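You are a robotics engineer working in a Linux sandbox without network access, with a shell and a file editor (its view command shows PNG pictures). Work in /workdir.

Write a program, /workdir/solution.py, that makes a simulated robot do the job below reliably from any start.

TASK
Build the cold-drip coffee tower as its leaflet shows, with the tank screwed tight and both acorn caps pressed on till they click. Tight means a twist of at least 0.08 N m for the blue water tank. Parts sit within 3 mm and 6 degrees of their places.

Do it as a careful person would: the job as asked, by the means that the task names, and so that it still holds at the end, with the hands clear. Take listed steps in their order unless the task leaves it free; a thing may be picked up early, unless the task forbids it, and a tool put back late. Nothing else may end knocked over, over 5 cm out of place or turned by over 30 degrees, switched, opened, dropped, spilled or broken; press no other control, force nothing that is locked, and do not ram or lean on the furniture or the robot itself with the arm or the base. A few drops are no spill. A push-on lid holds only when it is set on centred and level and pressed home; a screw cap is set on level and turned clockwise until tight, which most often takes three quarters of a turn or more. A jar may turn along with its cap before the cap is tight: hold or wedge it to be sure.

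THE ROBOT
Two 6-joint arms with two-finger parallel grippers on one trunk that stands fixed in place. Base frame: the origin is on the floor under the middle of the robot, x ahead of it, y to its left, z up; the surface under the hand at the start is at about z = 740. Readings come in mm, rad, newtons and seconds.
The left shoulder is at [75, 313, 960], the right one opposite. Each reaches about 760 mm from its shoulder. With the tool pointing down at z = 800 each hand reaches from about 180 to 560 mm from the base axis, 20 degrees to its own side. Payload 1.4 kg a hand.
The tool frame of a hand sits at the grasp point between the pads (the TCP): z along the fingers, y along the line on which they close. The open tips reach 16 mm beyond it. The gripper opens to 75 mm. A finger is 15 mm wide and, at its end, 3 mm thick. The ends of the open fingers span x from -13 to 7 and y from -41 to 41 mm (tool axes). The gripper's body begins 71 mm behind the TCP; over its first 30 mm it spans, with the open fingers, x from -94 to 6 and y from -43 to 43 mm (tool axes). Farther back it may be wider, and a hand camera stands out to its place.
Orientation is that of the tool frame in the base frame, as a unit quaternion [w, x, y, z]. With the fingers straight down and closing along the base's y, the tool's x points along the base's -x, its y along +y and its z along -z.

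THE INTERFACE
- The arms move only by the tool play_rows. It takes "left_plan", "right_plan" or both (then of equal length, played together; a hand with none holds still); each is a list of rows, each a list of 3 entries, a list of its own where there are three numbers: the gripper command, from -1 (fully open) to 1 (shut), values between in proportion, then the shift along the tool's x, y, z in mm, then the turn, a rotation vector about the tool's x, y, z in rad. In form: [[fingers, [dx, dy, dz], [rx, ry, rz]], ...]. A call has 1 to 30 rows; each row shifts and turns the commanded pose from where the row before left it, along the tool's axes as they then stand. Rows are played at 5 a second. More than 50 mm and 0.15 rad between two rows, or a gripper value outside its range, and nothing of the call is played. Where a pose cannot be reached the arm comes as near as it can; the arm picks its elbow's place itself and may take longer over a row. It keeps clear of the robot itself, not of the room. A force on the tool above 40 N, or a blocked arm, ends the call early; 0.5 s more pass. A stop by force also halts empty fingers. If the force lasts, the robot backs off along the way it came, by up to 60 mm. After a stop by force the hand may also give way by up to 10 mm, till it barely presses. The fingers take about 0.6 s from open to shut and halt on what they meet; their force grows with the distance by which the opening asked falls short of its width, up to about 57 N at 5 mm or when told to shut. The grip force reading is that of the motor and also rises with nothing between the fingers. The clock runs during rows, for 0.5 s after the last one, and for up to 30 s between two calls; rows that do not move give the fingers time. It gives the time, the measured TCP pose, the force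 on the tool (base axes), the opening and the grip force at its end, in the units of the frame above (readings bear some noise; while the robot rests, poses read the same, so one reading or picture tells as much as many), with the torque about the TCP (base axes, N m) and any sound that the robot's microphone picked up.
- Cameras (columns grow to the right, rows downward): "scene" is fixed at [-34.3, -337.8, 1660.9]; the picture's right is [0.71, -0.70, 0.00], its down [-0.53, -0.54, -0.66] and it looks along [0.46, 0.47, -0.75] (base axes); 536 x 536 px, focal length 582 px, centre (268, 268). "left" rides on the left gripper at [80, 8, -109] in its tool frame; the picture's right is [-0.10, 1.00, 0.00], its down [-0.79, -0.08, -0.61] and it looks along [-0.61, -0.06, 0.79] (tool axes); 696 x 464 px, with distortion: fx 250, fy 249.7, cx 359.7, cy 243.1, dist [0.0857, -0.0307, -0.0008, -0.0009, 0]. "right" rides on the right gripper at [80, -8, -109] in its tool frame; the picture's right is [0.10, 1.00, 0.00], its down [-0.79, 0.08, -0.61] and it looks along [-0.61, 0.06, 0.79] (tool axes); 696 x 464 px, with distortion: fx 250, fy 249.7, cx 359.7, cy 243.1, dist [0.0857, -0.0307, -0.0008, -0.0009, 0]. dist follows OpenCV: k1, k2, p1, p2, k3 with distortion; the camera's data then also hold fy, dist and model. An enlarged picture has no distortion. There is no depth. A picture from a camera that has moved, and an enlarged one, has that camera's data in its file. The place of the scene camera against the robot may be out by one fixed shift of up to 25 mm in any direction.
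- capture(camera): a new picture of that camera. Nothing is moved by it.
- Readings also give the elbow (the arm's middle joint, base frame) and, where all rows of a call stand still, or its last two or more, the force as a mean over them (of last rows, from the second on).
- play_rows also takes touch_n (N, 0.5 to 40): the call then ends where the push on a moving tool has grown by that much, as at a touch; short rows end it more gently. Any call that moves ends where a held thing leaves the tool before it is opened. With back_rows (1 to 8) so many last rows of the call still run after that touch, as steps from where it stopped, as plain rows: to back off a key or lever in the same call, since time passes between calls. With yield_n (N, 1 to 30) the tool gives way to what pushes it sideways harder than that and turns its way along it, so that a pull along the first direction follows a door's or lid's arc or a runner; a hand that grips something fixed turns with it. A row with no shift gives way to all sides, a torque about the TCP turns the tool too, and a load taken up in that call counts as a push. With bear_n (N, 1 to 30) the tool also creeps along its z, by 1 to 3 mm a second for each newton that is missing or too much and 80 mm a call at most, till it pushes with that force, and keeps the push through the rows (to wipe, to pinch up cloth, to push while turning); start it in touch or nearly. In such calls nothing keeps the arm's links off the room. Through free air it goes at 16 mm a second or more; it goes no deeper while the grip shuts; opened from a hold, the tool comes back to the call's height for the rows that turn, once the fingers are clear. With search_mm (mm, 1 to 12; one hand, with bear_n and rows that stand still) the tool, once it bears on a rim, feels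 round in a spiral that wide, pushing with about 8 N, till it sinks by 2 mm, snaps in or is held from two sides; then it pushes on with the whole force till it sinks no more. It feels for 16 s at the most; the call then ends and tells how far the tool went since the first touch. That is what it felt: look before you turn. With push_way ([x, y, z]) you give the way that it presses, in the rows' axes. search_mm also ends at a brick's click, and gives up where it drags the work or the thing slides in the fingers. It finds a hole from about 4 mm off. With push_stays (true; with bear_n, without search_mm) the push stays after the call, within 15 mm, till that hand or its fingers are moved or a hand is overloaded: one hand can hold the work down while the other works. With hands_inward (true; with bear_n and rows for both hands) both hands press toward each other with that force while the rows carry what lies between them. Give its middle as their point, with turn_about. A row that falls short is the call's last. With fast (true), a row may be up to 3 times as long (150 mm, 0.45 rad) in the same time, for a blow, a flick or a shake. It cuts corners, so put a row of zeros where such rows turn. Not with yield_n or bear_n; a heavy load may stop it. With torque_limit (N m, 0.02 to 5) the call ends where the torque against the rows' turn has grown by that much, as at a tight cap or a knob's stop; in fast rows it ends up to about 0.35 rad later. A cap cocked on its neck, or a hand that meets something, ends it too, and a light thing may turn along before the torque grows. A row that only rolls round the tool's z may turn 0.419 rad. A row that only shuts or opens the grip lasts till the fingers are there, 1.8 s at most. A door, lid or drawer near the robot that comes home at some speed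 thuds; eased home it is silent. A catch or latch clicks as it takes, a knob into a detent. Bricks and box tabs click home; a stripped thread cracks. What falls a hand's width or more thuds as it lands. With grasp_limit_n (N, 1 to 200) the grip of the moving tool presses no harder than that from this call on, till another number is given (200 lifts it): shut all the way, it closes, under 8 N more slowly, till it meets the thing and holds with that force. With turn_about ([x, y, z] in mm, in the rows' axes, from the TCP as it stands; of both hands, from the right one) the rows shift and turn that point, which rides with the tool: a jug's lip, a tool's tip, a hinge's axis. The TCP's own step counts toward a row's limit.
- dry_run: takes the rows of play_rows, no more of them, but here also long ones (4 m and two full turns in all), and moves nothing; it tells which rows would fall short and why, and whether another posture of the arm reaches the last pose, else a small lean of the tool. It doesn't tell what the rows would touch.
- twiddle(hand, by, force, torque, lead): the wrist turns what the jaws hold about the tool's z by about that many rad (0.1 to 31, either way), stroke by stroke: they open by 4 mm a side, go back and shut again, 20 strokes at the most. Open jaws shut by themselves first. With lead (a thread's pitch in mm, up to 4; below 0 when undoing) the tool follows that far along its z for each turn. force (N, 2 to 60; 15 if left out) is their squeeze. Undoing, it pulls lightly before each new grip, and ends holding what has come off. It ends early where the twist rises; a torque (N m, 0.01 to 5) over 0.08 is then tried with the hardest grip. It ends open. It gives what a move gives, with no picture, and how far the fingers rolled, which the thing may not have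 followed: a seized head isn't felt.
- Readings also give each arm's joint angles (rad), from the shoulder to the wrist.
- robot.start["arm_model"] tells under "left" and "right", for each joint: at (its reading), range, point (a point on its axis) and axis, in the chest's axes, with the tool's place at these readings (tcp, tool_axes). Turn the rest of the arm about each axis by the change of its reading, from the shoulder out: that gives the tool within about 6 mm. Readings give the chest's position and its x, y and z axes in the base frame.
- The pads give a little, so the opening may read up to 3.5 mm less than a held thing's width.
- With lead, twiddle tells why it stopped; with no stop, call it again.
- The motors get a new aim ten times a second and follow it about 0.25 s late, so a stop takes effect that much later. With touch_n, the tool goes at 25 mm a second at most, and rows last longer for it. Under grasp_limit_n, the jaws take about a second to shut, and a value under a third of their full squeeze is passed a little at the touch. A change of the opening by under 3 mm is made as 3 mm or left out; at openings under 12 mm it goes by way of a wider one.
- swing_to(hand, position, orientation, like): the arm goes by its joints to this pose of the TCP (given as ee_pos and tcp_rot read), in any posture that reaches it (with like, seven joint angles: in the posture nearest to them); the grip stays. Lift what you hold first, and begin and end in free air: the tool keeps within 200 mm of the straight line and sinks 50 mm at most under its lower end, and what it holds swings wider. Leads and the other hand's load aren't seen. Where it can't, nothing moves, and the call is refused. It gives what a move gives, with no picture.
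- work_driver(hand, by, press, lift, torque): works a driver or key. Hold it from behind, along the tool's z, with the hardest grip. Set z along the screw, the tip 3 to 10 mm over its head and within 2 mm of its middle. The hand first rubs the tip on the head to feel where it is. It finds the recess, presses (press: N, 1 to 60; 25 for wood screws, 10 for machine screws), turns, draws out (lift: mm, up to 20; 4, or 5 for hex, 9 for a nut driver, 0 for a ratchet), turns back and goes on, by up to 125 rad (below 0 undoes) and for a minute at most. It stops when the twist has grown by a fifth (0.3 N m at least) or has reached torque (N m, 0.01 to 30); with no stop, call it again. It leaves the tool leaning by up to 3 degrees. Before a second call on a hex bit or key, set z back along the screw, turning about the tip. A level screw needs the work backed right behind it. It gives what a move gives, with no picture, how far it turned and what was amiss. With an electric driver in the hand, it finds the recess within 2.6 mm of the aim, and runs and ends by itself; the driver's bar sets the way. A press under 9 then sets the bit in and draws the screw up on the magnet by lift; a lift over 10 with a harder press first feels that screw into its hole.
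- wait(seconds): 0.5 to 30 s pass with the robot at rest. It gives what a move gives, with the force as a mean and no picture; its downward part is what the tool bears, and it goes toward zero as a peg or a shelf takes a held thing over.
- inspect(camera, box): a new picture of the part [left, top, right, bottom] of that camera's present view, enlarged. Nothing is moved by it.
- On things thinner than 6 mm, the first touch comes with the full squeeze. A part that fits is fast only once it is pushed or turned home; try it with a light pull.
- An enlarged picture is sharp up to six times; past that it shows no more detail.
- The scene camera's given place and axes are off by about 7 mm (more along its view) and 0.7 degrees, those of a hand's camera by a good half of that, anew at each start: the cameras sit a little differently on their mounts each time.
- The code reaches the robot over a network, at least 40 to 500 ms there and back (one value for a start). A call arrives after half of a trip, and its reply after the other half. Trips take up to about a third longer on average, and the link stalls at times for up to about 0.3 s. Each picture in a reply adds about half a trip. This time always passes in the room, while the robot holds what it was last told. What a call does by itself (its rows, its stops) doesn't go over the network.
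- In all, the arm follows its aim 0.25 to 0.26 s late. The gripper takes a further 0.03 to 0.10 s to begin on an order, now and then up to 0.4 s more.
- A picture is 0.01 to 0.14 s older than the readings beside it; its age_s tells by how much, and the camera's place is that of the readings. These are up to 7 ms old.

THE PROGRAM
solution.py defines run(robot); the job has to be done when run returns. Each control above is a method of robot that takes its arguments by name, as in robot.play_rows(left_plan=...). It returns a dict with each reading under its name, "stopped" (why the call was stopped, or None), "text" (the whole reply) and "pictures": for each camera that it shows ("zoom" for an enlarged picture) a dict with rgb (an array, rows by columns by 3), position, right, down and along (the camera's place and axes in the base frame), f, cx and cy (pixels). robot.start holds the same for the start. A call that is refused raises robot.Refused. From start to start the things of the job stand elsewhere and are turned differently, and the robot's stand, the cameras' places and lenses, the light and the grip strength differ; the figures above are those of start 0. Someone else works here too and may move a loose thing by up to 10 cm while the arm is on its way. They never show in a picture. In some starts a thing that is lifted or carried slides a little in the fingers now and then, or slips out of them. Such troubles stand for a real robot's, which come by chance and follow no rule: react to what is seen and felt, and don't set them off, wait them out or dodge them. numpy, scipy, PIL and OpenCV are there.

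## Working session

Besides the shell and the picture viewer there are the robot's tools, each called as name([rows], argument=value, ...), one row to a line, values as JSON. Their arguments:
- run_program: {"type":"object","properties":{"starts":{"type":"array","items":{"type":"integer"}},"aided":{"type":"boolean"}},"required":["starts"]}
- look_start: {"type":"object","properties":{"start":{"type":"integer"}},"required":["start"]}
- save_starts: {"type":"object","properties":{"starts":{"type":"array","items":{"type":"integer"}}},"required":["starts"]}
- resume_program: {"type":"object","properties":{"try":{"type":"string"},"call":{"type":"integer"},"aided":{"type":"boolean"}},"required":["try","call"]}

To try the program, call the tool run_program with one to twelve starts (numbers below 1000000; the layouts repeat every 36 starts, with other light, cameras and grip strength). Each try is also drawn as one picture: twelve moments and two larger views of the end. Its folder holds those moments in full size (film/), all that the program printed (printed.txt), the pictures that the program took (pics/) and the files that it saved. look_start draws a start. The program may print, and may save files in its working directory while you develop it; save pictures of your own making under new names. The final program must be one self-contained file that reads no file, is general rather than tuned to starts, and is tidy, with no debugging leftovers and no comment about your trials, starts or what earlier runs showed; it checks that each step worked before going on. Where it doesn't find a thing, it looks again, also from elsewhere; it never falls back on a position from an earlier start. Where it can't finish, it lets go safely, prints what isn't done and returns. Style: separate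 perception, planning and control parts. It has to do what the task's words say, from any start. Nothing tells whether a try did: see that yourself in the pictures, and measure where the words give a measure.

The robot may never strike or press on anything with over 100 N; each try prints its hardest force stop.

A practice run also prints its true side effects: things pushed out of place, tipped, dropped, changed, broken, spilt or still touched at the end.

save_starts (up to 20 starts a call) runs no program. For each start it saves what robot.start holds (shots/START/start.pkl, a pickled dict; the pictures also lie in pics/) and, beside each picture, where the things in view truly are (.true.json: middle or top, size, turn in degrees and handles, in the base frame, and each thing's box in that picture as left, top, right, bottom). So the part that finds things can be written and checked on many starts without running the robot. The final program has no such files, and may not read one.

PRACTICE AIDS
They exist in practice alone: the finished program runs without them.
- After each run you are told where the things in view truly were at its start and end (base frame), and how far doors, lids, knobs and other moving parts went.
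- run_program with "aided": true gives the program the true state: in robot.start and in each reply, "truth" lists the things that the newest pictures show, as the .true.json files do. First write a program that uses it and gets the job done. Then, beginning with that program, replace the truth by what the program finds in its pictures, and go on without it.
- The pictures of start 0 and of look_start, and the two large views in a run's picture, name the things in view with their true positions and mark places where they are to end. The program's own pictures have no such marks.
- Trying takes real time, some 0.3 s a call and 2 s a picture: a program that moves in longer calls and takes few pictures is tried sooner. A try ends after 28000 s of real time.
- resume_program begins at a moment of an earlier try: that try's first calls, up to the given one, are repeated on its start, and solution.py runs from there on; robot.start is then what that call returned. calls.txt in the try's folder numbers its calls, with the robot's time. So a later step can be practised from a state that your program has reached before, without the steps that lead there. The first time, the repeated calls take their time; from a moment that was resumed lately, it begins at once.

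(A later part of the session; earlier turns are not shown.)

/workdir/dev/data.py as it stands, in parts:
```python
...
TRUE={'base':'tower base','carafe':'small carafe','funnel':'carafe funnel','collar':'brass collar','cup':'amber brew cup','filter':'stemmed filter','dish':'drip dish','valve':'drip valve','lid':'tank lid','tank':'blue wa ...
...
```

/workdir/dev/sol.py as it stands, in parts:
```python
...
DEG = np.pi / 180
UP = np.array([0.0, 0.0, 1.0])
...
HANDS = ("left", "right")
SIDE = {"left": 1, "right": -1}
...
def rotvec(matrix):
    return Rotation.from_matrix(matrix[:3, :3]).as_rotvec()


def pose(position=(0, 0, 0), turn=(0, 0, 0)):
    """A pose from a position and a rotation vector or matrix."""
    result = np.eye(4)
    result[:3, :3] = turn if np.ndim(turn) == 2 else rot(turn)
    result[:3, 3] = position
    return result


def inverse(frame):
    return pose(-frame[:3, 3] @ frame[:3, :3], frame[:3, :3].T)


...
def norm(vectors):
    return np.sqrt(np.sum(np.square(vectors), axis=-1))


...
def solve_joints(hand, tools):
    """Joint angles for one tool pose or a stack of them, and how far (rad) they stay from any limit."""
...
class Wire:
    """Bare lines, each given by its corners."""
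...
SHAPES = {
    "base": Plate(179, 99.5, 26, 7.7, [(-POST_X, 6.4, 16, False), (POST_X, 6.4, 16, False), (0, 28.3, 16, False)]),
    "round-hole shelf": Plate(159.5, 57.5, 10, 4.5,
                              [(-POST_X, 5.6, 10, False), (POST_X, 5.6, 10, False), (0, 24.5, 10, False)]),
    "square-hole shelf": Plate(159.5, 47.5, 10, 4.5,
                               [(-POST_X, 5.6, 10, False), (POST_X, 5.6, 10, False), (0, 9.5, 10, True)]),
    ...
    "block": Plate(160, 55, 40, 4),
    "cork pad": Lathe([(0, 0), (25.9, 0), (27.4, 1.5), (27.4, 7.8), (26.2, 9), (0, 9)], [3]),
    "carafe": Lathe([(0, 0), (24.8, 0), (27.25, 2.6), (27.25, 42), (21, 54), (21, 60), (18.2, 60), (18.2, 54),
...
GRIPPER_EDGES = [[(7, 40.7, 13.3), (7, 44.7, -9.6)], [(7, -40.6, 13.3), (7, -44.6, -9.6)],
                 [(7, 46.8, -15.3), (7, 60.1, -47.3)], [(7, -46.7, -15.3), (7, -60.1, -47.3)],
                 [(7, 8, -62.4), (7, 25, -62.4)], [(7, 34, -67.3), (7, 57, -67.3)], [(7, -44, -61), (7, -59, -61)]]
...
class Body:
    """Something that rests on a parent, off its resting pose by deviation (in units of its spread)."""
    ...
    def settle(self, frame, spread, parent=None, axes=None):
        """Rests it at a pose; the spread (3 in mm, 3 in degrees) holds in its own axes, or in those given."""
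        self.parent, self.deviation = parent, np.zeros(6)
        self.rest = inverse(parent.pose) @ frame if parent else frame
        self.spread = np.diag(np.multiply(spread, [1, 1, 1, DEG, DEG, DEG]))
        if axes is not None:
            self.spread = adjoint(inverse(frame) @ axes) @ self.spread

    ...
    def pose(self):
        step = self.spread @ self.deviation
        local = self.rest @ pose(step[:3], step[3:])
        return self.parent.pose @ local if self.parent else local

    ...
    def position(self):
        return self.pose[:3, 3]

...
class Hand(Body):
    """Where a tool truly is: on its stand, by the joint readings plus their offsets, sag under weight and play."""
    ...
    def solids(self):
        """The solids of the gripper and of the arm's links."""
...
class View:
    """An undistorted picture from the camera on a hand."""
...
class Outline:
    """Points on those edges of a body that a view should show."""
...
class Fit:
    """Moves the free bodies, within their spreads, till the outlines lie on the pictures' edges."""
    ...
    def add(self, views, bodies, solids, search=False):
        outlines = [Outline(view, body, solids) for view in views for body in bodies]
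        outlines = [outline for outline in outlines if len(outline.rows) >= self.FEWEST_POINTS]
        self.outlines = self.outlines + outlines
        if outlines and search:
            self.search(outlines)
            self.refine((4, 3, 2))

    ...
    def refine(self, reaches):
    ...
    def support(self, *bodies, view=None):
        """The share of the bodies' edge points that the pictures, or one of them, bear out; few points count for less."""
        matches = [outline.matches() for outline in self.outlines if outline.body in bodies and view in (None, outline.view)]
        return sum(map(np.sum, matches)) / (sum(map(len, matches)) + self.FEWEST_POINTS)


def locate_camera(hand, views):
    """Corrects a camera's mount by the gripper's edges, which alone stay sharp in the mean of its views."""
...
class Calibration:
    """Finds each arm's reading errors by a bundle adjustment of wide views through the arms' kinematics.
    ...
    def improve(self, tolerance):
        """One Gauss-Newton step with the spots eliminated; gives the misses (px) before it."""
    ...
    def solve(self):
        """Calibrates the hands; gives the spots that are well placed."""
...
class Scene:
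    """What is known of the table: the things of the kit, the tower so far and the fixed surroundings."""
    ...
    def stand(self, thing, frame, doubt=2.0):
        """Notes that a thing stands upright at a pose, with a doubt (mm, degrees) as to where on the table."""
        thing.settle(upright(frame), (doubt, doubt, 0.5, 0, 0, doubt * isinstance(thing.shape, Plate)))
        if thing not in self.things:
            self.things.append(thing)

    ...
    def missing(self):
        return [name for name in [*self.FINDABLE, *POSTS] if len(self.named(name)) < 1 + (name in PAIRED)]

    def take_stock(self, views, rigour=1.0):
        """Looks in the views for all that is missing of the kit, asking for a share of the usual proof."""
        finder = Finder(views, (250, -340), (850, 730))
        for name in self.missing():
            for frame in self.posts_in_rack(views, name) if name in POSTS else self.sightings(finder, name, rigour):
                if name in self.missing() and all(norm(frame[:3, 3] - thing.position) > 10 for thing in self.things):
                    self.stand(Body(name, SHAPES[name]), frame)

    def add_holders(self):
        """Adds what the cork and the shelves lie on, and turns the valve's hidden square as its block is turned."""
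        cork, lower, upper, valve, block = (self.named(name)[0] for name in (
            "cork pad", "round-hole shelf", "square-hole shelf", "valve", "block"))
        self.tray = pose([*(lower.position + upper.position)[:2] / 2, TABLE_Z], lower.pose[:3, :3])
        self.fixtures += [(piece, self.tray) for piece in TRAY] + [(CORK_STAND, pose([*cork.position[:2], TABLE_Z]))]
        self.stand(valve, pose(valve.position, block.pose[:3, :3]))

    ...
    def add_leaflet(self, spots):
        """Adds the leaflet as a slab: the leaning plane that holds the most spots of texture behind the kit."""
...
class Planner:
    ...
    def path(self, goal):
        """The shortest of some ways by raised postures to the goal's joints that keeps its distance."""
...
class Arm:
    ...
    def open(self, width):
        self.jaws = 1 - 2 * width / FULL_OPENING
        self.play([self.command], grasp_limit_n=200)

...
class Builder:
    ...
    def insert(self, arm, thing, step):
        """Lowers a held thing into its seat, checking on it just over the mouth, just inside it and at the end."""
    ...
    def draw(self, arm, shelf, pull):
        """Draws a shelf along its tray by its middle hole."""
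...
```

```bash
cd /workdir && cat src/42_calibration.py | head -150; cat dev/mkscene.py; cat dev/resurvey.py | head -40; cat dev/mockall.sh
```

```text
def locate_camera(hand, views):
    """Corrects a camera's mount by the gripper's edges, which alone stay sharp in the mean of its views."""
    mean = copy.copy(views[0])
    mean.image, mean.hand = np.rint(sum(view.image.astype(np.float32) for view in views) / len(views)).astype(np.uint8), hand
    gripper = Body("gripper", Wire(np.multiply(GRIPPER_EDGES, [1, SIDE[hand.name], 1])))
    gripper.settle(hand.pose, (3.5, 3.5, 3.5, 0.3, 0.3, 0.3), hand)
    fit = Fit([gripper])
    fit.add([mean], [gripper], [], search=True)
    fit.refine((3, 2, 2))
    if fit.support(gripper) > 0.7:
        hand.mount = inverse(gripper.pose) @ hand.pose @ hand.mount


def feature_tracks(views):
    """Follows spots of texture through the views: for each sighting its view, its spot and its pixel."""
    sift = cv2.SIFT_create(1600, contrastThreshold=0.01, enable_precise_upscale=True)
    pixels, looks = [], []
    for view in views:
        spots, look = sift.detectAndCompute(cv2.cvtColor(view.image, cv2.COLOR_RGB2GRAY), view.free_of_gripper())
        pixels.append(np.array([spot.pt for spot in spots]))
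        looks.append(np.sqrt(look / look.sum(axis=1, keepdims=True)))
    starts = np.cumsum([0] + [len(spots) for spots in pixels])
    links = []
    for a, b in itertools.combinations(range(len(views)), 2):
        unlike = 1 - looks[a] @ looks[b].T
        best, two = unlike.argmin(axis=1), np.partition(unlike, 1, axis=1)[:, :2]
        first = np.nonzero((two[:, 0] < 0.64 * two[:, 1]) & (two[:, 0] <= unlike.min(axis=0)[best]))[0]
        if len(first) >= 20:
            agree = cv2.findEssentialMat(views[a].rays(pixels[a][first])[:, :2], views[b].rays(pixels[b][best[first]])[:, :2],
                                         np.eye(3), cv2.USAC_MAGSAC, 0.999, 0.7 / views[a].focal)[1]
            if agree is not None and agree.sum() >= 15:
                links.append(np.c_[starts[a] + first, starts[b] + best[first]][agree.ravel() > 0])
    links = np.vstack(links).T
    labels = connected_components(coo_matrix((np.ones(links.shape[1]), links), (starts[-1],) * 2), directed=False)[1]
    kept = np.bincount(labels)[labels] >= 3
    view_of = np.repeat(np.arange(len(views)), np.diff(starts))
    return view_of[kept], np.unique(labels[kept], return_inverse=True)[1], np.vstack(pixels)[kept]


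def summed(index, values, count):
    """Sums the values that share an index."""
    picker = coo_matrix((np.ones(len(index)), (index, np.arange(len(index)))), (count, len(index)))
    return (picker @ values.reshape(len(index), -1)).reshape(count, *values.shape[1:])


class Calibration:
    """Finds each arm's reading errors by a bundle adjustment of wide views through the arms' kinematics.

    Unknown for a hand: joint offsets, sags, its stand, the camera's turn about the TCP and its focal length.
    Unknown for a view: the joints' play. A spot is a direction and a nearness as seen from MIDDLE.
    What ties all this to the base frame is that a tool pointing down is read at nearly its true place.
    """
    SPREAD = np.r_[np.array([1, 1, 1, 3, 2, 3, 0, 0.3, 0.3, 0.8, 1.5, 0.5]) * DEG, 30, 30, 30,
                   np.array([0.3, 2, 1, 0.2, 0.2, 0.2]) * DEG, 0.001]
    USUAL_SAG = np.array([0, 1.1, 0.2, 3.0, 7.6, 0.5]) * DEG
    DOWNWARD_AT = [(300, 250, 980), (400, 300, 850), (400, 150, 780), (500, 200, 780)]
    DOWNWARD_ERROR, DOWNWARD_SPREAD = np.array([0.4, 0.0, 2.2]), np.array([1.5, 3.5, 0.8])
    MIDDLE = np.array([300.0, 100.0, 1050.0])
    LEEWAY = 1.5  # how much more than their play the joints may be off in postures other than the views'

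    def __init__(self, hands, views):
        self.hands, self.views, self.mounts = hands, views, [hand.mount for hand in hands]
        self.downward = []
        for hand, (x, y, z) in itertools.product(hands, self.DOWNWARD_AT):
            self.downward.append(copy.copy(hand))
            self.downward[-1].joints = solve_joints(hand.name, tool_pose((x, y * SIDE[hand.name], z), 0, 0))[0]
        self.postures = [view.hand for view in views] + self.downward
        self.values = np.zeros(len(hands) * len(self.SPREAD) + 6 * len(self.postures))
        self.view_of, self.spot_of, pixels = feature_tracks(views)
        self.rays = views[0].rays(pixels)
        cameras = np.array([view.camera for view in views])[self.view_of]
        guesses = cameras[:, :3, 3] - self.MIDDLE + 700 * np.einsum("nij,nj->ni", cameras[:, :3, :3], unit(self.rays))
        self.spots = unit(summed(self.spot_of, np.c_[guesses / 1000, np.ones(len(guesses))], self.spot_of.max() + 1))

    def publish(self):
        """Writes the values into the hands, and returns how each posture's twist and lens depend on them."""
        size = len(self.SPREAD)
        basis = np.zeros((len(self.postures), 7, len(self.values)))
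        for number, (hand, mount) in enumerate(zip(self.hands, self.mounts)):
            own = slice(number * size, (number + 1) * size)
            offsets, sag, shift, lean, turn, lens = np.split(self.values[own] * self.SPREAD, [6, 12, 15, 18, 21])
            found = dict(offsets=offsets, sag=sag + self.USUAL_SAG, stand=pose(shift, lean),
                         mount=pose(turn=turn) @ mount, lens=1 + lens[0])
            vars(hand).update(found, spread=np.diag(self.LEEWAY * Hand.PLAY))
            for index, posture in enumerate(self.postures):
                if posture.name == hand.name:
                    play = len(self.hands) * size + 6 * index + np.arange(6)
                    vars(posture).update(found, deviation=self.values[play])
                    joints = posture.joint_twists()
                    twists = np.c_[joints, joints * posture.levers(posture.joints), posture.stand_twists(),
                                   adjoint(posture.pose)[:, 3:]]
                    basis[index, :, own] = self.SPREAD * block_diag(twists, 1)
                    basis[index][:6, play] = posture.twists()
        return basis.reshape(-1, len(self.values))

    def downward_terms(self):
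        """The normal equations (a matrix with its right side) that hold each downward tool near its reading."""
        terms = []
        for posture in self.downward:
            miss = forward(posture.name, posture.joints)[:3, 3] + self.DOWNWARD_ERROR - posture.position
            rows = np.c_[np.eye(3), np.cross(posture.position, np.eye(3)), np.zeros(3), miss] / self.DOWNWARD_SPREAD[:, None]
            terms.append(rows.T[:7] @ rows)
        return terms

    def improve(self, tolerance):
        """One Gauss-Newton step with the spots eliminated; gives the misses (px) before it."""
        basis, count = self.publish(), len(self.postures)
        cameras = np.array([view.camera for view in self.views])[self.view_of]
        lenses = np.array([view.hand.lens for view in self.views])[self.view_of]
        eyes, spots = cameras[:, :3, 3], self.spots[self.spot_of]
        rays = unit(np.c_[self.rays[:, :2], lenses])
        seen = np.einsum("nij,nj->ni", cameras[:, :3, :3], rays)
        sight = spots[:, :3] + spots[:, 3:] * (self.MIDDLE - eyes) / 1000
        way = unit(sight)
        across = (np.eye(3) - way[:, :, None] * way[:, None]) / norm(sight)[:, None, None]
        by_spot = np.concatenate([across, across @ (self.MIDDLE - eyes)[..., None] / 1000], axis=2)
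        by_shift = -across * spots[:, 3:, None] / 1000
        by_turn = np.cross(eyes[:, None], by_shift) + np.cross(np.eye(3), seen[:, None])
        by_lens = (seen * rays[:, 2:] - cameras[:, :3, 2]) * rays[:, 2:]
        misses = norm(seen - way) * self.views[0].focal
        weights = self.views[0].focal / max(0.4, tolerance / 2) / np.sqrt(1 + (misses / tolerance) ** 2)
        rows = np.concatenate([by_spot, by_shift, by_turn, by_lens[..., None], (seen - way)[..., None]], axis=2)
        rows *= weights[:, None, None]
        products = rows.transpose(0, 2, 1) @ rows
        of_spot = summed(self.spot_of, products[:, :4], len(self.spots))
        of_view = np.vstack([summed(self.view_of, products[:, 4:11, 4:], len(self.views)), self.downward_terms()])
        mixed = summed(self.spot_of * count + self.view_of, products[:, 4:11, :4], len(self.spots) * count)
        mixed = mixed.reshape(len(self.spots), -1, 4)
        loose = np.linalg.inv(of_spot[..., :4] + np.eye(4) + 1e6 * self.spots[:, :, None] * self.spots[:, None])
        passed = mixed @ loose
        matrix = block_diag(*of_view[..., :7]) - np.tensordot(passed, mixed, axes=([0, 2], [0, 2]))
        pull = of_view[..., 7].ravel() - np.einsum("mij,mj->i", passed, of_spot[..., 11])
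        step = np.linalg.solve(basis.T @ matrix @ basis + np.eye(len(self.values)), basis.T @ pull - self.values)
        self.values = self.values + step
        self.spots = unit(self.spots + np.einsum("mij,mj->mi", loose, of_spot[..., 11] - (basis @ step) @ mixed))
        return misses

    def solve(self):
        """Calibrates the hands; gives the spots that are well placed."""
        for tolerance in np.maximum(60 * 0.65 ** np.arange(20), 0.4):
            misses = self.improve(tolerance)
        self.publish()
        sure = (np.bincount(self.spot_of, misses < 0.7) >= 4) & (self.spots[:, 3] > 0.1)
        return self.MIDDLE + 1000 * self.spots[sure, :3] / self.spots[sure, 3:]
import sys; sys.path.insert(0,'/workdir/dev')
from data import *
for s in sys.argv[1:]:
    hands,wide,near,truth,X=calibrated(s);S=Scene(hands);t=time.time();S.take_stock(near);m=S.missing();t1=time.time()
    S.add_holders();S.add_leaflet(X);S.tower['base',0]=S.named('base')[0]
    print(s,m,'%.1f %.1f'%(t1-t,time.time()-t1),[(t.name[:3],int(t.position[1])) for t in S.things if 'post' in t.name],S.fixtures[-1][0].low.round(),S.fixtures[-1][0].high.round(),S.fixtures[-1][1][:3,3].round())
    pickle.dump(S,open(f'tmp/scene{s}.pkl','wb'))
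import sys,re,os,glob; sys.path.insert(0,'/workdir/dev')
exec(open('/workdir/dev/sol.py').read()); exec(open('/workdir/dev/harness.py').read())
def survey_views(name):
    d='/workdir/runs/'+name; cache='/workdir/dev/cache_%s.pkl'%name
    if os.path.exists(cache): return undump(cache)
    L=lib0.load(d); st=L[0]['r']
    hands={n:Hand(n,st) for n in HANDS}; wide,near=[],[]
    for e in L[1:]:
        if 'left_ee_pos' in e['r']:
            for h in hands.values(): h.read(e['r'])
        if e['name']=='inspect':
            n=e['kw']['camera'];p=e['r']['pictures']['zoom']
            if e['kw']['box']==WHOLE_VIEW: posture=copy.copy(hands[n])
            (wide if e['kw']['box']==WHOLE_VIEW else near).append(View(dict(p,rgb=cv2.imread(p['file'])[...,::-1]),posture))
            if len(near) in (10,20) and len(wide)==len(near): locate_camera(hands[n],wide[-10:])
            if len(near)==20: break
    Calibration(list(hands.values()),wide).solve()
    dump((hands,near),cache); return hands,near
if __name__=='__main__':
  for name in sys.argv[1:]:
    hands,near=survey_views(name); S=Scene(hands); old=Scene.examine; log=[]
    def ex(self,views,n,frame,doubt):
        r=old(self,views,n,frame,doubt); log.append((n,r[0],r[1])); return r
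    Scene.examine=ex; S.take_stock(near); Scene.examine=old
    print(name,S.missing())
    for n,s,p in log:
        if 'post' in n or n=='rack': print('  ',n,'%.2f'%s,p[:3,3],'%.0f'%(yaw_of(p)/DEG))
    T={}
    for e in lib0.load('/workdir/runs/'+name)[:62]:
        for t in e['r'].get('truth',[]) or []: T[(t['name'],*t['centre'])]=t
    for t in T.values():
        if 'post' in t['name'] or 'rack' in t['name']: print('  true',t['name'],t['centre'],t['yaw'])
cd /workdir; (python3 dev/mock.py 2 3 4 5 6 7 & python3 dev/mock.py 8 9 10 11 12 13; wait) | awk '{s="";for(i=6;i<=NF;i++) if($i ~ /DRAW|R[0-9]/ || $2=="FAIL") s=s" "$i; printf "%s %s %s %s %s;  ", $1,$2,$3,$4,s}'
```

```bash
cd /workdir && cat > dev/un.py <<'E'
"""offline views of unaided runs"""
import sys,os,glob,json; sys.path.insert(0,'/workdir/dev')
from data import *
import sol
class P(pickle.Pickler):
    def persistent_id(s,o): return next((k for k,v in SHAPES.items() if v is o),None) if hasattr(o,'skin') else None
class U(pickle.Unpickler):
    def persistent_load(s,k): return SHAPES[k]
def dump(o,f): P(open(f,'wb')).dump(o)
def undump(f): return U(open(f,'rb')).load()
def start_of(name): return pickle.load(open('/workdir/shots/%s/start.pkl'%name.split('start')[1],'rb'))
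def truth_of(name):
    T={}
    for f in glob.glob('/workdir/shots/%d/pics/*.true.json'%(int(name.split('start')[1])%36)):
        j=json.load(open(f))
        for t in (j['things'] if isinstance(j,dict) else j): T[(t['name'],*t['centre'])]=t
    return list(T.values())
def files(name): return sorted(glob.glob('/workdir/runs/%s/pics/*_zoom.json'%name),key=lambda f:int(os.path.basename(f).split('_')[0]))
def cam(p): return pose(p['position'],Rotation.from_matrix(np.c_[p['right'],p['down'],p['along']]).as_matrix())
def load(f): p=json.load(open(f));p['rgb']=cv2.imread(f[:-4]+'png')[...,::-1];return p
def joints_of(p,n,nominal): return solve_joints(n,cam(p)@inverse(nominal[n]))[0]
def survey(name):
    cache='/workdir/dev/ucache_%s.pkl'%name
    if os.path.exists(cache): return undump(cache)
    st=start_of(name);hands={n:Hand(n,st) for n in HANDS};nominal={n:h.mount for n,h in hands.items()};F=files(name);wide,near=[],[]
    for i in range(20):
        n=HANDS[i//10];a,b=load(F[2*i]),load(F[2*i+1]);hands[n].joints=joints_of(a,n,nominal);posture=copy.copy(hands[n])
        wide.append(View(a,posture));near.append(View(b,posture))
        if i%10==9: locate_camera(hands[n],wide[-10:])
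    spots=Calibration(list(hands.values()),wide).solve()
    dump((hands,near,spots,nominal),cache);return hands,near,spots,nominal
def report(S,name):
    T=truth_of(name);out=[]
    for t in S.things:
        c=[np.array(u['centre'][:2])-t.position[:2] for u in T if u['name']==TRUE.get(t.name,t.name)]
        if c and min(map(norm,c))>8: out.append('%s at %s off %s'%(t.name,t.position.round(),min(c,key=norm).round()))
    return out
if __name__=='__main__':
    for name in sys.argv[1:]:
        hands,near,spots,nominal=survey(name);S=Scene(hands);S.add_leaflet(spots);old=Scene.examine;log={}
        def ex(self,views,n,frame,doubt):
            r=old(self,views,n,frame,doubt);log.setdefault(n,[]).append(r[0]);return r
        Scene.examine=ex;S.take_stock(near);Scene.examine=old
        print(name,S.missing(),report(S,name),' '.join('%s %.2f'%(n[:3],max(v)/S.FINDABLE[n][1]) for n,v in log.items() if n in S.FINDABLE and max(v)<1.3*S.FINDABLE[n][1]),flush=True)
        if not {'cork pad','block','valve','round-hole shelf','square-hole shelf'}&set(S.missing()): S.add_holders()
        pickle.dump(S,open('/workdir/tmp/scene%s.pkl'%name.split('start')[1],'wb'))
E
head -c 300 shots/26/pics/000_scene.true.json; echo; time (python3 dev/un.py 099_start{26,21,20,22,23,24} & python3 dev/un.py 099_start{25,28,27,29,30,31}; wait) 2>&1 | cut -c1-400 | tail -30
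```

```text
{"time_s": 0.0, "things": [{"name": "tower base", "centre": [566.0, 214.0, 753.0], "size": [180.0, 100.0, 26.0], "yaw": -114.0, "tilt": 0, "foot_top_z": [740.0, 766.0], "box": [254, 231, 325, 299]}, {"name": "cork pad", "centre": [462.0, 629.0, 756.0], "size": [55.0, 55.0, 9.0], "yaw": -89.0, "tilt"
099_start25 [] [] squ 1.29
099_start26 ['base', 'round-hole shelf', 'carafe', 'funnel', 'collar', 'cup', 'filter', 'socket post'] ['square-hole shelf at [625. 491. 740.] off [-10.   4.]', 'cork pad at [572. 211. 752.] off [-110.  418.]'] bas 0.65 rou 0.86 squ 1.10 cor 1.02 car 0.72 fun 0.62 col 0.56 cup 0.60 fil 0.71 dis 1.23
099_start28 [] [] rac 1.11
099_start21 [] [] 
099_start27 [] [] cor 1.28
099_start20 [] [] squ 1.23
099_start29 ['tank'] [] blo 1.04 tan 0.90 lid 1.13
099_start22 [] [] 
099_start30 ['block', 'dish', 'acorn cap'] ['lid at [ 373. -193.  740.] off [9. 0.]', 'socket post at [ 659. -147.  746.] off [6. 6.]'] squ 1.29 blo 0.95 dis 0.98 val 1.06 tan 1.16
099_start23 [] [] 
099_start31 [] [] 
099_start24 [] [] 
real	6m30.876s
user	12m35.537s
sys	0m3.766s
```

```bash
cd /workdir && cat > tmp/c1.py <<'E'
import sys; sys.path.insert(0,'/workdir/dev')
from un import *
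np.set_printoptions(precision=1,suppress=True,linewidth=200)
for s in range(20,32):
    name='099_start%d'%s;hands,near,spots,nominal=survey(name)
    z=spots[(spots[:,2]>715)&(spots[:,2]<765)&(spots[:,0]>280)&(spots[:,0]<850)&(spots[:,1]>-250)&(spots[:,1]<680),2]
    print(s,len(spots),len(z),np.percentile(z,[10,25,50]) if len(z) else '')
    for n,h in hands.items():
        d=inverse(nominal[n])@h.mount
        print('  ',n[0],h.offsets/DEG,h.sag/DEG,h.stand[:3,3],rotvec(h.stand)/DEG,d[:3,3],rotvec(d)/DEG,'%.4f'%h.lens,'play %.1f'%np.abs([v.hand.deviation for v in near if v.hand.name==n]).max())
E
python3 tmp/c1.py
```

```text
20 313 58 [748.  751.9 756.8]
   l [ 0.3  0.  -0.1 -2.   0.6  3.2] [0.  1.1 0.2 3.1 7.8 0.5] [1.6 5.3 1.1] [-0.  -0.7 -0.3] [ 1.  -1.  -0.7] [ 0.4 -0.1  0.1] 1.0002 play 1.4
   r [-0.1  0.1  0.6  1.1 -1.1  2.9] [0.  1.  0.2 3.1 7.8 0.5] [20.3 -3.1  0.7] [-0.1 -0.7 -0. ] [-5.  -0.3  0.9] [ 0.3 -0.1 -0.3] 1.0001 play 1.5
21 268 65 [745.3 751.9 755.5]
   l [ 0.   0.1 -0.1  2.5  0.2 -0.9] [0.  1.1 0.2 3.1 7.7 0.5] [20.9  0.6 -2.2] [ 0.1 -0.7 -0.2] [-2.8  3.3 -1.4] [-0.  -0.1 -0.1] 1.0001 play 1.1
   r [-0.5 -0.1  0.2  0.4 -3.4 -2.9] [0.  1.1 0.2 3.1 8.  0.5] [14.9 -6.9 -1.3] [-0.3 -0.6 -0.4] [-3.2 -5.3  8.8] [-0.   0.1  0.1] 1.0005 play 1.3
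22 386 68 [745.8 750.1 754.7]
   l [-0.1 -0.3  0.5  2.2 -0.9 -3.4] [0.  1.1 0.2 2.9 7.8 0.5] [19.9 -5.  -0.3] [-0.1 -0.5  0. ] [-1.1 -2.2 -1.9] [ 0.2 -0.2 -0.1] 0.9998 play 1.4
   r [ 0.2 -0.1  0.3 -3.8  1.6 -0.7] [0.  1.1 0.2 3.1 7.9 0.5] [-7.1 -1.3  3.7] [-0.1 -0.5  0.2] [-0.9  0.4 -0.5] [0.5 0.2 0.2] 0.9999 play 1.6
23 377 66 [746.4 751.7 756.8]
   l [-0.3  0.   0.  -2.1 -2.2 -3.6] [0.  1.1 0.2 3.  7.8 0.5] [5.5 3.2 0.3] [ 0.2 -0.7  0.2] [-1.7  2.4  0.1] [0.2 0.2 0.7] 0.9995 play 1.4
   r [-0.2  0.2 -0.3 -0.  -1.6  0.8] [0.  1.1 0.2 3.  8.  0.5] [12.7 -2.4 -0.7] [-0.  -0.8 -0.2] [-2.5 -0.9 -5.5] [0.4 0.1 0.2] 1.0003 play 1.6
24 313 54 [746.4 752.3 756. ]
   l [-0.3  0.   0.2  0.6 -2.6 -1.3] [0.  1.1 0.2 3.2 7.6 0.5] [15.9  4.6 -0.5] [ 0.1 -0.6  0.2] [-4.2  0.   4.2] [ 0.3 -0.   0.3] 0.9999 play 1.4
   r [-0.3  0.6  0.3 -1.  -1.7 -0.7] [0.  1.1 0.2 3.  7.7 0.5] [19.8 -2.2  0.8] [-0.1 -1.3 -0.2] [-1.9 -1.1  8.7] [-0.   0.   0.1] 1.0001 play 1.0
25 433 65 [746.5 753.5 756.2]
   l [ 0.1 -0.   0.1 -2.6  1.1  0.8] [0.  1.1 0.2 3.1 7.7 0.5] [ 0.3 -1.   2.4] [-0.  -0.7 -0.1] [ 3.  -1.5  4.8] [0.1 0.1 0. ] 1.0003 play 1.3
   r [-0.2 -0.3  0.3 -1.6 -1.5  0.9] [0.  1.1 0.2 2.9 7.9 0.5] [ 3.9 -1.6  1.9] [-0.  -0.4 -0.2] [ 0.2 -2.5 -6.3] [0.2 0.1 0. ] 0.9999 play 1.4
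26 386 98 [742.8 747.2 752.5]
   l [ 0.2  0.3 -0.2  2.1 -1.8  1.3] [0.  1.  0.3 3.  9.2 0.5] [22.6  0.4 -0.2] [-0.6 -0.9 -0.4] [-0.8  1.1  0. ] [0.5 0.3 0.3] 0.9943 play 4.6
   r [-0.3 -0.2  0.5  0.7  0.   3.2] [0.  1.  0.2 3.2 8.1 0.5] [11.7 -4.9  0.5] [-0.5 -0.3 -0.3] [2.6 1.4 2. ] [0.1 0.1 0.1] 1.0008 play 1.5
27 373 62 [748.6 753.4 755.3]
   l [ 0.1  0.2 -0.2  2.5  0.4 -2.1] [0.  1.1 0.2 3.2 7.9 0.5] [20.5 -1.4 -1.6] [ 0.  -0.7 -0.2] [ 2.5 -1.7  4.1] [ 0.4 -0.2 -0.3] 1.0000 play 1.4
   r [-0.2  0.2  0.2 -0.2 -1.8  1.7] [0.  1.1 0.2 3.1 7.7 0.5] [16.8 -7.  -0.6] [-0.1 -0.9 -0.1] [-4.9 -2.1 -6.5] [-0.   0.2  0.4] 0.9998 play 1.2
28 422 64 [750.  753.1 756.7]
   l [ 0.3 -0.1  0.4 -4.6  0.6  0.6] [0.  1.3 0.2 3.  7.7 0.5] [-6.6  4.2  3.8] [ 0.1 -0.7 -0.2] [-1.2 -0.4 -0.7] [ 0.2 -0.2 -0.1] 0.9998 play 1.4
   r [-0.2  0.2  0.2 -1.1 -1.3 -3.1] [0.  1.1 0.2 3.1 7.8 0.5] [14.  -0.1 -0.4] [-0.2 -1.  -0.1] [2.6 0.6 4.3] [0.1 0.1 0.1] 1.0000 play 1.5
29 325 56 [747.9 751.7 755.4]
   l [ 0.2 -0.1  0.2 -1.   0.5  1.6] [0.  1.1 0.2 3.1 7.7 0.5] [ 7.8 -2.2  2. ] [-0.3 -0.8 -0.3] [2.6 2.  1. ] [0.  0.1 0.1] 1.0000 play 1.5
   r [ 0.4  0.1  0.8 -2.2  2.2 -1.3] [0.  1.1 0.2 2.8 7.8 0.5] [ 6.9 -3.9  2. ] [-0.5 -0.8  0.3] [ 0.4 -2.9  4. ] [ 0.2 -0.1 -0. ] 1.0016 play 1.8
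30 265 49 [748.9 754.7 756.3]
   l [ 0.6  0.3 -0.4  1.7  0.4 -0.3] [0.  1.1 0.2 3.1 7.7 0.5] [18.1  5.3 -1.5] [-0.2 -1.  -0.8] [ 0.3  2.3 -6.8] [ 0.1 -0.1 -0. ] 0.9998 play 1.3
   r [-0.3  0.6  1.1 -2.   0.8  0.2] [0.  1.2 0.1 2.7 6.8 0.5] [21.2  1.5  3.5] [-0.2 -1.4 -0.2] [-0.2  0.2  0. ] [0.1 0.1 0.4] 1.0037 play 2.5
31 315 57 [747.1 753.7 757.2]
   l [ 0.1  0.7  0.3 -0.6  0.8  1. ] [0.  1.1 0.2 3.1 7.9 0.5] [22.7  2.2 -0.2] [ 0.2 -1.5 -0.2] [-0.5 -0.5  1.9] [0.3 0.  0.3] 0.9996 play 1.5
   r [-0.1  0.4 -0.1 -0.5 -1.4  1.8] [0.  1.  0.2 3.1 7.9 0.5] [14.2 -4.7  0.5] [-0.  -0.9 -0. ] [-0.1 -7.3 -1.3] [-0.2 -0.1 -0.2] 1.0000 play 1.2
```

```bash
cd /workdir && cat > tmp/c2.py <<'E'
import sys; sys.path.insert(0,'/workdir/dev')
from un import *
name=sys.argv[1];hands,near,spots,nominal=survey(name);INV={v:k for k,v in TRUE.items()};B=[]
for t in truth_of(name):
    n=INV.get(t['name'],t['name'])
    if n in SHAPES:
        b=Body(n,SHAPES[n]);b.settle(pose([*t['centre'][:2],t['foot_top_z'][0]],t['yaw']*DEG*UP),np.zeros(6));B.append(b)
ims=[draw(near[i],[Outline(near[i],b,near[i].hand.solids()+[(x.shape,x.pose) for x in B if not x.shape.clear]) for b in B if len(Outline(near[i],b,near[i].hand.solids()+[(x.shape,x.pose) for x in B if not x.shape.clear]).rows)>8]) for i in map(int,sys.argv[2:])]
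cv2.imwrite('/workdir/tmp/v.jpg',np.vstack([np.hstack(ims[:2]),np.hstack(ims[2:])]))
E
python3 tmp/c2.py 099_start26 1 2 8 14
```

```text
(no output)
```

View /workdir/tmp/v.jpg

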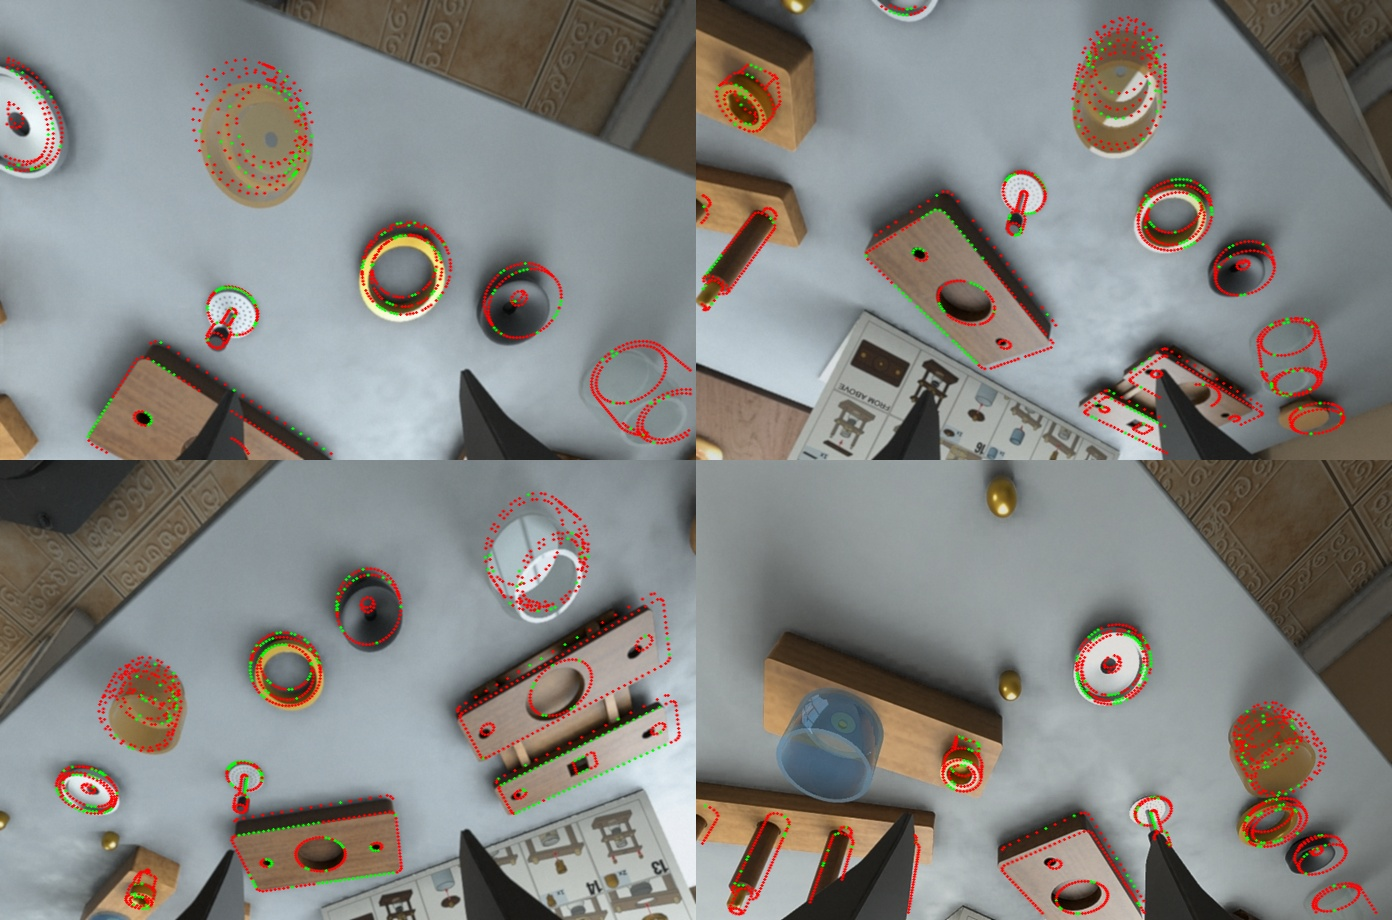

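```bash
cd /workdir && cat > tmp/c3.py <<'E'
import sys; sys.path.insert(0,'/workdir/dev')
from un import *
for s in range(20,32):
    name='099_start%d'%s;hands,near,spots,nominal=survey(name);st=start_of(name);F=files(name)
    for n,i in (('left',0),('right',20)):
        p=st['pictures'][n];a,b=json.load(open(F[i])),json.load(open(F[i+1]))
        print(s,n[0],'%.4f'%hands[n].lens,p['f'],p.get('fy'),p['cx'],p['cy'],p.get('dist'),p.get('model'),p['rgb'].shape[:2],'|',a['f'],a['cx'],a['cy'],'|',b['f'],b['cx'],b['cy'])
E
python3 tmp/c3.py
```

```text
20 l 1.0002 250.0 249.7 359.7 243.1 [ 0.086 -0.031 -0.001 -0.001  0.   ] radial (464, 696) | 239.4 368.7 245.5 | 463.3 346.8 428.3
20 r 1.0001 250.0 249.7 359.7 243.1 [ 0.086 -0.031 -0.001 -0.001  0.   ] radial (464, 696) | 239.4 368.7 245.5 | 463.3 346.8 428.3
21 l 1.0001 250.0 249.7 359.7 243.1 [ 0.086 -0.031 -0.001 -0.001  0.   ] radial (464, 696) | 239.4 368.7 245.5 | 463.3 346.8 428.3
21 r 1.0005 250.0 249.7 359.7 243.1 [ 0.086 -0.031 -0.001 -0.001  0.   ] radial (464, 696) | 239.4 368.7 245.5 | 463.3 346.8 428.3
22 l 0.9998 250.0 249.7 359.7 243.1 [ 0.086 -0.031 -0.001 -0.001  0.   ] radial (464, 696) | 239.4 368.7 245.5 | 463.3 346.8 428.3
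22 r 0.9999 250.0 249.7 359.7 243.1 [ 0.086 -0.031 -0.001 -0.001  0.   ] radial (464, 696) | 239.4 368.7 245.5 | 463.3 346.8 428.3
23 l 0.9995 250.0 249.7 359.7 243.1 [ 0.086 -0.031 -0.001 -0.001  0.   ] radial (464, 696) | 239.4 368.7 245.5 | 463.3 346.8 428.3
23 r 1.0003 250.0 249.7 359.7 243.1 [ 0.086 -0.031 -0.001 -0.001  0.   ] radial (464, 696) | 239.4 368.7 245.5 | 463.3 346.8 428.3
24 l 0.9999 250.0 249.7 359.7 243.1 [ 0.086 -0.031 -0.001 -0.001  0.   ] radial (464, 696) | 239.4 368.7 245.5 | 463.3 346.8 428.3
24 r 1.0001 250.0 249.7 359.7 243.1 [ 0.086 -0.031 -0.001 -0.001  0.   ] radial (464, 696) | 239.4 368.7 245.5 | 463.3 346.8 428.3
25 l 1.0003 250.0 249.7 359.7 243.1 [ 0.086 -0.031 -0.001 -0.001  0.   ] radial (464, 696) | 239.4 368.7 245.5 | 463.3 346.8 428.3
25 r 0.9999 250.0 249.7 359.7 243.1 [ 0.086 -0.031 -0.001 -0.001  0.   ] radial (464, 696) | 239.4 368.7 245.5 | 463.3 346.8 428.3
26 l 0.9943 250.0 249.7 359.7 243.1 [ 0.086 -0.031 -0.001 -0.001  0.   ] radial (464, 696) | 239.4 368.7 245.5 | 463.3 346.8 428.3
26 r 1.0008 250.0 249.7 359.7 243.1 [ 0.086 -0.031 -0.001 -0.001  0.   ] radial (464, 696) | 239.4 368.7 245.5 | 463.3 346.8 428.3
27 l 1.0000 250.0 249.7 359.7 243.1 [ 0.086 -0.031 -0.001 -0.001  0.   ] radial (464, 696) | 239.4 368.7 245.5 | 463.3 346.8 428.3
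27 r 0.9998 250.0 249.7 359.7 243.1 [ 0.086 -0.031 -0.001 -0.001  0.   ] radial (464, 696) | 239.4 368.7 245.5 | 463.3 346.8 428.3
28 l 0.9998 250.0 249.7 359.7 243.1 [ 0.086 -0.031 -0.001 -0.001  0.   ] radial (464, 696) | 239.4 368.7 245.5 | 463.3 346.8 428.3
28 r 1.0000 250.0 249.7 359.7 243.1 [ 0.086 -0.031 -0.001 -0.001  0.   ] radial (464, 696) | 239.4 368.7 245.5 | 463.3 346.8 428.3
29 l 1.0000 250.0 249.7 359.7 243.1 [ 0.086 -0.031 -0.001 -0.001  0.   ] radial (464, 696) | 239.4 368.7 245.5 | 463.3 346.8 428.3
29 r 1.0016 250.0 249.7 359.7 243.1 [ 0.086 -0.031 -0.001 -0.001  0.   ] radial (464, 696) | 239.4 368.7 245.5 | 463.3 346.8 428.3
30 l 0.9998 250.0 249.7 359.7 243.1 [ 0.086 -0.031 -0.001 -0.001  0.   ] radial (464, 696) | 239.4 368.7 245.5 | 463.3 346.8 428.3
30 r 1.0037 250.0 249.7 359.7 243.1 [ 0.086 -0.031 -0.001 -0.001  0.   ] radial (464, 696) | 239.4 368.7 245.5 | 463.3 346.8 428.3
31 l 0.9996 250.0 249.7 359.7 243.1 [ 0.086 -0.031 -0.001 -0.001  0.   ] radial (464, 696) | 239.4 368.7 245.5 | 463.3 346.8 428.3
31 r 1.0000 250.0 249.7 359.7 243.1 [ 0.086 -0.031 -0.001 -0.001  0.   ] radial (464, 696) | 239.4 368.7 245.5 | 463.3 346.8 428.3
```

```bash
cd /workdir; cat > tmp/c4.py <<'E'
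import sys; sys.path.insert(0,'/workdir/dev')
from un import *
np.set_printoptions(precision=1,suppress=True,linewidth=200)
def raw(name):
    cache='/workdir/tmp/raw_%s.pkl'%name
    if os.path.exists(cache): return undump(cache)
    st=start_of(name);hands={n:Hand(n,st) for n in HANDS};nominal={n:h.mount for n,h in hands.items()};F=files(name);wide,near=[],[]
    for i in range(20):
        n=HANDS[i//10];a,b=load(F[2*i]),load(F[2*i+1]);hands[n].joints=joints_of(a,n,nominal);posture=copy.copy(hands[n])
        wide.append(View(a,posture));near.append(View(b,posture))
        if i%10==9: locate_camera(hands[n],wide[-10:])
    r=(hands,wide,near,FT(wide));dump(r,cache);return r
FT=sol.feature_tracks
if __name__=='__main__':
  for name in sys.argv[1:]:
    for lens in (0.001,0.02):
        hands,wide,near,tr=raw(name);sol.feature_tracks=lambda v:tr
        Calibration.SPREAD[-1]=lens;C=Calibration(list(hands.values()),wide);sp=C.solve();m=C.improve(0.4)
        print(name,lens,len(sp),len(m),'inl %.3f'%np.mean(m<0.7),'med %.3f'%np.median(m),[round(h.lens,4) for h in hands.values()],'prior %.0f'%(C.values@C.values))
        print('  n',np.bincount(C.view_of));print('  inl',(100*np.bincount(C.view_of,m<0.7)/np.bincount(C.view_of)).astype(int));print('  play',np.array([norm(v.hand.deviation) for v in wide]))
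E
python3 tmp/c4.py 099_start26 099_start29 & python3 tmp/c4.py 099_start30 099_start20; wait
```

```text
099_start30 0.001 265 3154 inl 0.845 med 0.168 [np.float64(0.9998), np.float64(1.0037)] prior 119
  n [122  44 210 157 188 205 164 131 144  48  86  73 193 154 169 215 123 210 230 288]
  inl [81 84 86 84 84 85 86 83 82 81 73 83 80 79 75 88 86 83 87 92]
  play [1.  1.8 1.2 1.5 1.4 0.7 1.1 1.3 1.5 1.3 2.5 1.6 3.2 2.5 3.6 1.8 1.  3.2 3.1 3.7]
099_start30 0.02 268 3154 inl 0.845 med 0.170 [np.float64(1.0013), np.float64(1.011)] prior 80
  n [122  44 210 157 188 205 164 131 144  48  86  73 193 154 169 215 123 210 230 288]
  inl [81 86 86 84 84 85 86 83 81 81 74 83 81 80 74 87 86 84 87 92]
  play [1.  1.9 1.1 1.6 1.4 0.7 1.1 1.4 1.6 1.4 2.3 1.4 2.4 2.2 2.9 1.7 1.  2.8 2.6 3. ]
099_start20 0.001 313 3264 inl 0.847 med 0.164 [np.float64(1.0002), np.float64(1.0001)] prior 35
  n [127  57 187 156 199 220 204 144 210  70 123 104 109  78 133 193 228 164 272 286]
  inl [74 77 81 85 82 85 87 82 90 88 82 78 77 88 78 81 82 87 90 90]
  play [1.2 1.7 0.9 1.3 1.4 0.6 0.9 1.3 1.6 1.1 0.9 1.4 0.6 1.3 1.  1.3 1.6 1.4 1.2 0.6]
099_start20 0.02 313 3264 inl 0.846 med 0.163 [np.float64(1.0005), np.float64(1.0003)] prior 36
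  n [127  57 187 156 199 220 204 144 210  70 123 104 109  78 133 193 228 164 272 286]
  inl [74 77 81 85 81 85 87 82 90 88 83 78 76 88 78 81 82 87 90 90]
  play [1.2 1.7 0.9 1.4 1.4 0.5 0.9 1.3 1.6 1.1 0.9 1.4 0.5 1.3 1.  1.3 1.7 1.5 1.2 0.6]
099_start26 0.001 386 4105 inl 0.852 med 0.169 [np.float64(0.9943), np.float64(1.0008)] prior 209
  n [198  74 226 220 250 316 260 196 228  93 147 143 134  95 172 210 261 243 324 315]
  inl [83 83 85 82 80 84 85 78 86 87 87 85 84 89 78 83 88 89 87 90]
  play [3.5 1.8 3.2 4.6 2.3 3.7 3.1 5.7 4.4 1.7 1.2 1.5 1.2 1.7 1.3 1.6 1.4 1.7 1.7 0.8]
099_start26 0.02 386 4105 inl 0.853 med 0.170 [np.float64(0.9877), np.float64(0.9994)] prior 128
  n [198  74 226 220 250 316 260 196 228  93 147 143 134  95 172 210 261 243 324 315]
  inl [82 81 84 82 82 83 86 80 85 87 88 84 84 89 78 83 88 90 88 90]
  play [2.7 1.5 2.4 3.9 2.1 2.4 2.7 4.8 3.8 1.4 1.3 1.4 1.2 1.5 1.1 1.7 1.5 1.6 1.7 0.7]
099_start29 0.001 325 3494 inl 0.845 med 0.157 [np.float64(1.0), np.float64(1.0016)] prior 50
  n [131  59 218 128 232 240 231 177 178  58 112 111 159 125 149 217 251 192 262 264]
  inl [77 83 86 85 81 86 83 80 84 75 87 81 81 86 83 82 85 89 88 87]
  play [1.  1.8 1.  1.5 1.4 0.7 1.3 1.2 1.5 1.3 1.1 1.2 1.9 1.1 1.1 1.  0.9 1.3 1.6 1.3]
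099_start29 0.02 325 3494 inl 0.847 med 0.156 [np.float64(1.0005), np.float64(1.0046)] prior 44
  n [131  59 218 128 232 240 231 177 178  58 112 111 159 125 149 217 251 192 262 264]
  inl [77 84 86 85 81 87 82 80 84 75 87 81 83 86 83 82 85 89 87 87]
  play [1.  1.9 1.  1.5 1.3 0.6 1.2 1.2 1.5 1.3 1.1 1.1 1.6 1.1 1.1 1.  0.9 1.3 1.5 1.1]
```

```bash
cd /workdir && cat > tmp/c5.py <<'E'
import sys; sys.path.insert(0,'/workdir/dev')
from un import *
import re
# mean images of all surveys
M={}
for d in sorted(glob.glob('runs/*_start*')):
    name=os.path.basename(d);s=int(name.split('start')[1]);F=files(name)
    if len(F)<40 or (s,'left') in M or int(name[:3])<8: continue
    if [json.load(open(f))['f'] for f in F[:40:2]]!=[239.4]*20: continue
    try: st=lib0.load(d)[0]['r'] if name[:3]!='099' else start_of(name)
    except Exception as e: continue
    for k,n in enumerate(HANDS):
        h=Hand(n,st);V=[View(load(f),h) for f in F[20*k:20*k+20:2]];m=V[0];m.image=np.rint(sum(v.image.astype(np.float32) for v in V)/10).astype(np.uint8);M[s,n]=(name,m)
dump(M,'tmp/means.pkl');print(len(M),sorted({s for s,n in M}))
E
python3 tmp/c5.py; cat > tmp/c6.py <<'E'
import sys; sys.path.insert(0,'/workdir/dev')
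from un import *
np.set_printoptions(precision=1,suppress=True,linewidth=200)
M=undump('tmp/means.pkl');R=[]
for (s,n),(name,mean) in M.items():
    hand=mean.hand
    g=Body("gripper", Wire(np.multiply(GRIPPER_EDGES, [1, SIDE[n], 1])))
    g.settle(hand.pose, (3.5, 3.5, 3.5, 0.3, 0.3, 0.3), hand)
    fit = Fit([g]);fit.add([mean], [g], [], search=True);fit.refine((3, 2, 2))
    R.append((fit.support(g),s,n,g.deviation*[3.5,3.5,3.5,.3,.3,.3],draw(mean,fit.outlines)))
R.sort(key=lambda r:r[0])
for r in R[:12]: print('%.2f'%r[0],*r[1:4])
print([round(r[0],2) for r in R[12::8]]);D=np.array([r[3] for r in R]);print(D.mean(0),D.std(0),np.abs(D).max(0))
cv2.imwrite('tmp/v.jpg',np.vstack([np.hstack([r[4] for r in R[:2]]),np.hstack([r[4] for r in R[2:4]])]))
E
python3 tmp/c6.py
```

```text
88 [0, 1, 2, 4, 5, 7, 8, 9, 11, 13, 14, 17, 20, 21, 22, 23, 24, 25, 26, 27, 28, 29, 30, 31, 36, 39, 42, 46, 48, 51, 52, 54, 55, 72, 73, 74, 77, 80, 81, 83, 84, 85, 89, 90]
0.58 30 right [ 8.9  3.2 -0.9  0.1  0.3 -0. ]
0.60 26 left [-8.6  1.   3.8 -0.  -0.2 -0. ]
0.66 72 right [ 4.9  1.1 -1.1  0.1  0.1 -0.1]
0.69 90 right [ 6.5 -2.6 -2.2 -0.   0.3  0. ]
0.73 29 right [-0.2 -0.2 -5.2 -0.1  0.2  0. ]
0.92 0 right [ 2.7  0.9 -3.2  0.  -0.1  0. ]
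0.92 11 right [-0.1  1.3 -6.3 -0.2 -0.3  0.1]
0.92 13 right [ 3.5  0.1 -8.9  0.1 -0.1 -0.1]
0.92 14 right [ 3.5 -4.9 -0.6 -0.4 -0.   0.3]
0.92 17 right [-7.4  1.9  4.3 -0.1 -0.1  0.1]
0.92 7 right [ 8.4 -1.3 -2.9  0.2 -0.1 -0.1]
0.92 1 right [ 1.   0.7 -7.7 -0.5 -0.2  0.3]
[np.float64(0.92), np.float64(0.92), np.float64(0.92), np.float64(0.92), np.float64(0.92), np.float64(0.92), np.float64(0.92), np.float64(0.92), np.float64(0.92), np.float64(0.92)]
[-0.7 -0.1 -1.3  0.  -0.1 -0. ] [3.8 2.5 3.7 0.2 0.1 0.1] [ 9.6  6.9 10.1  0.6  0.3  0.4]
```

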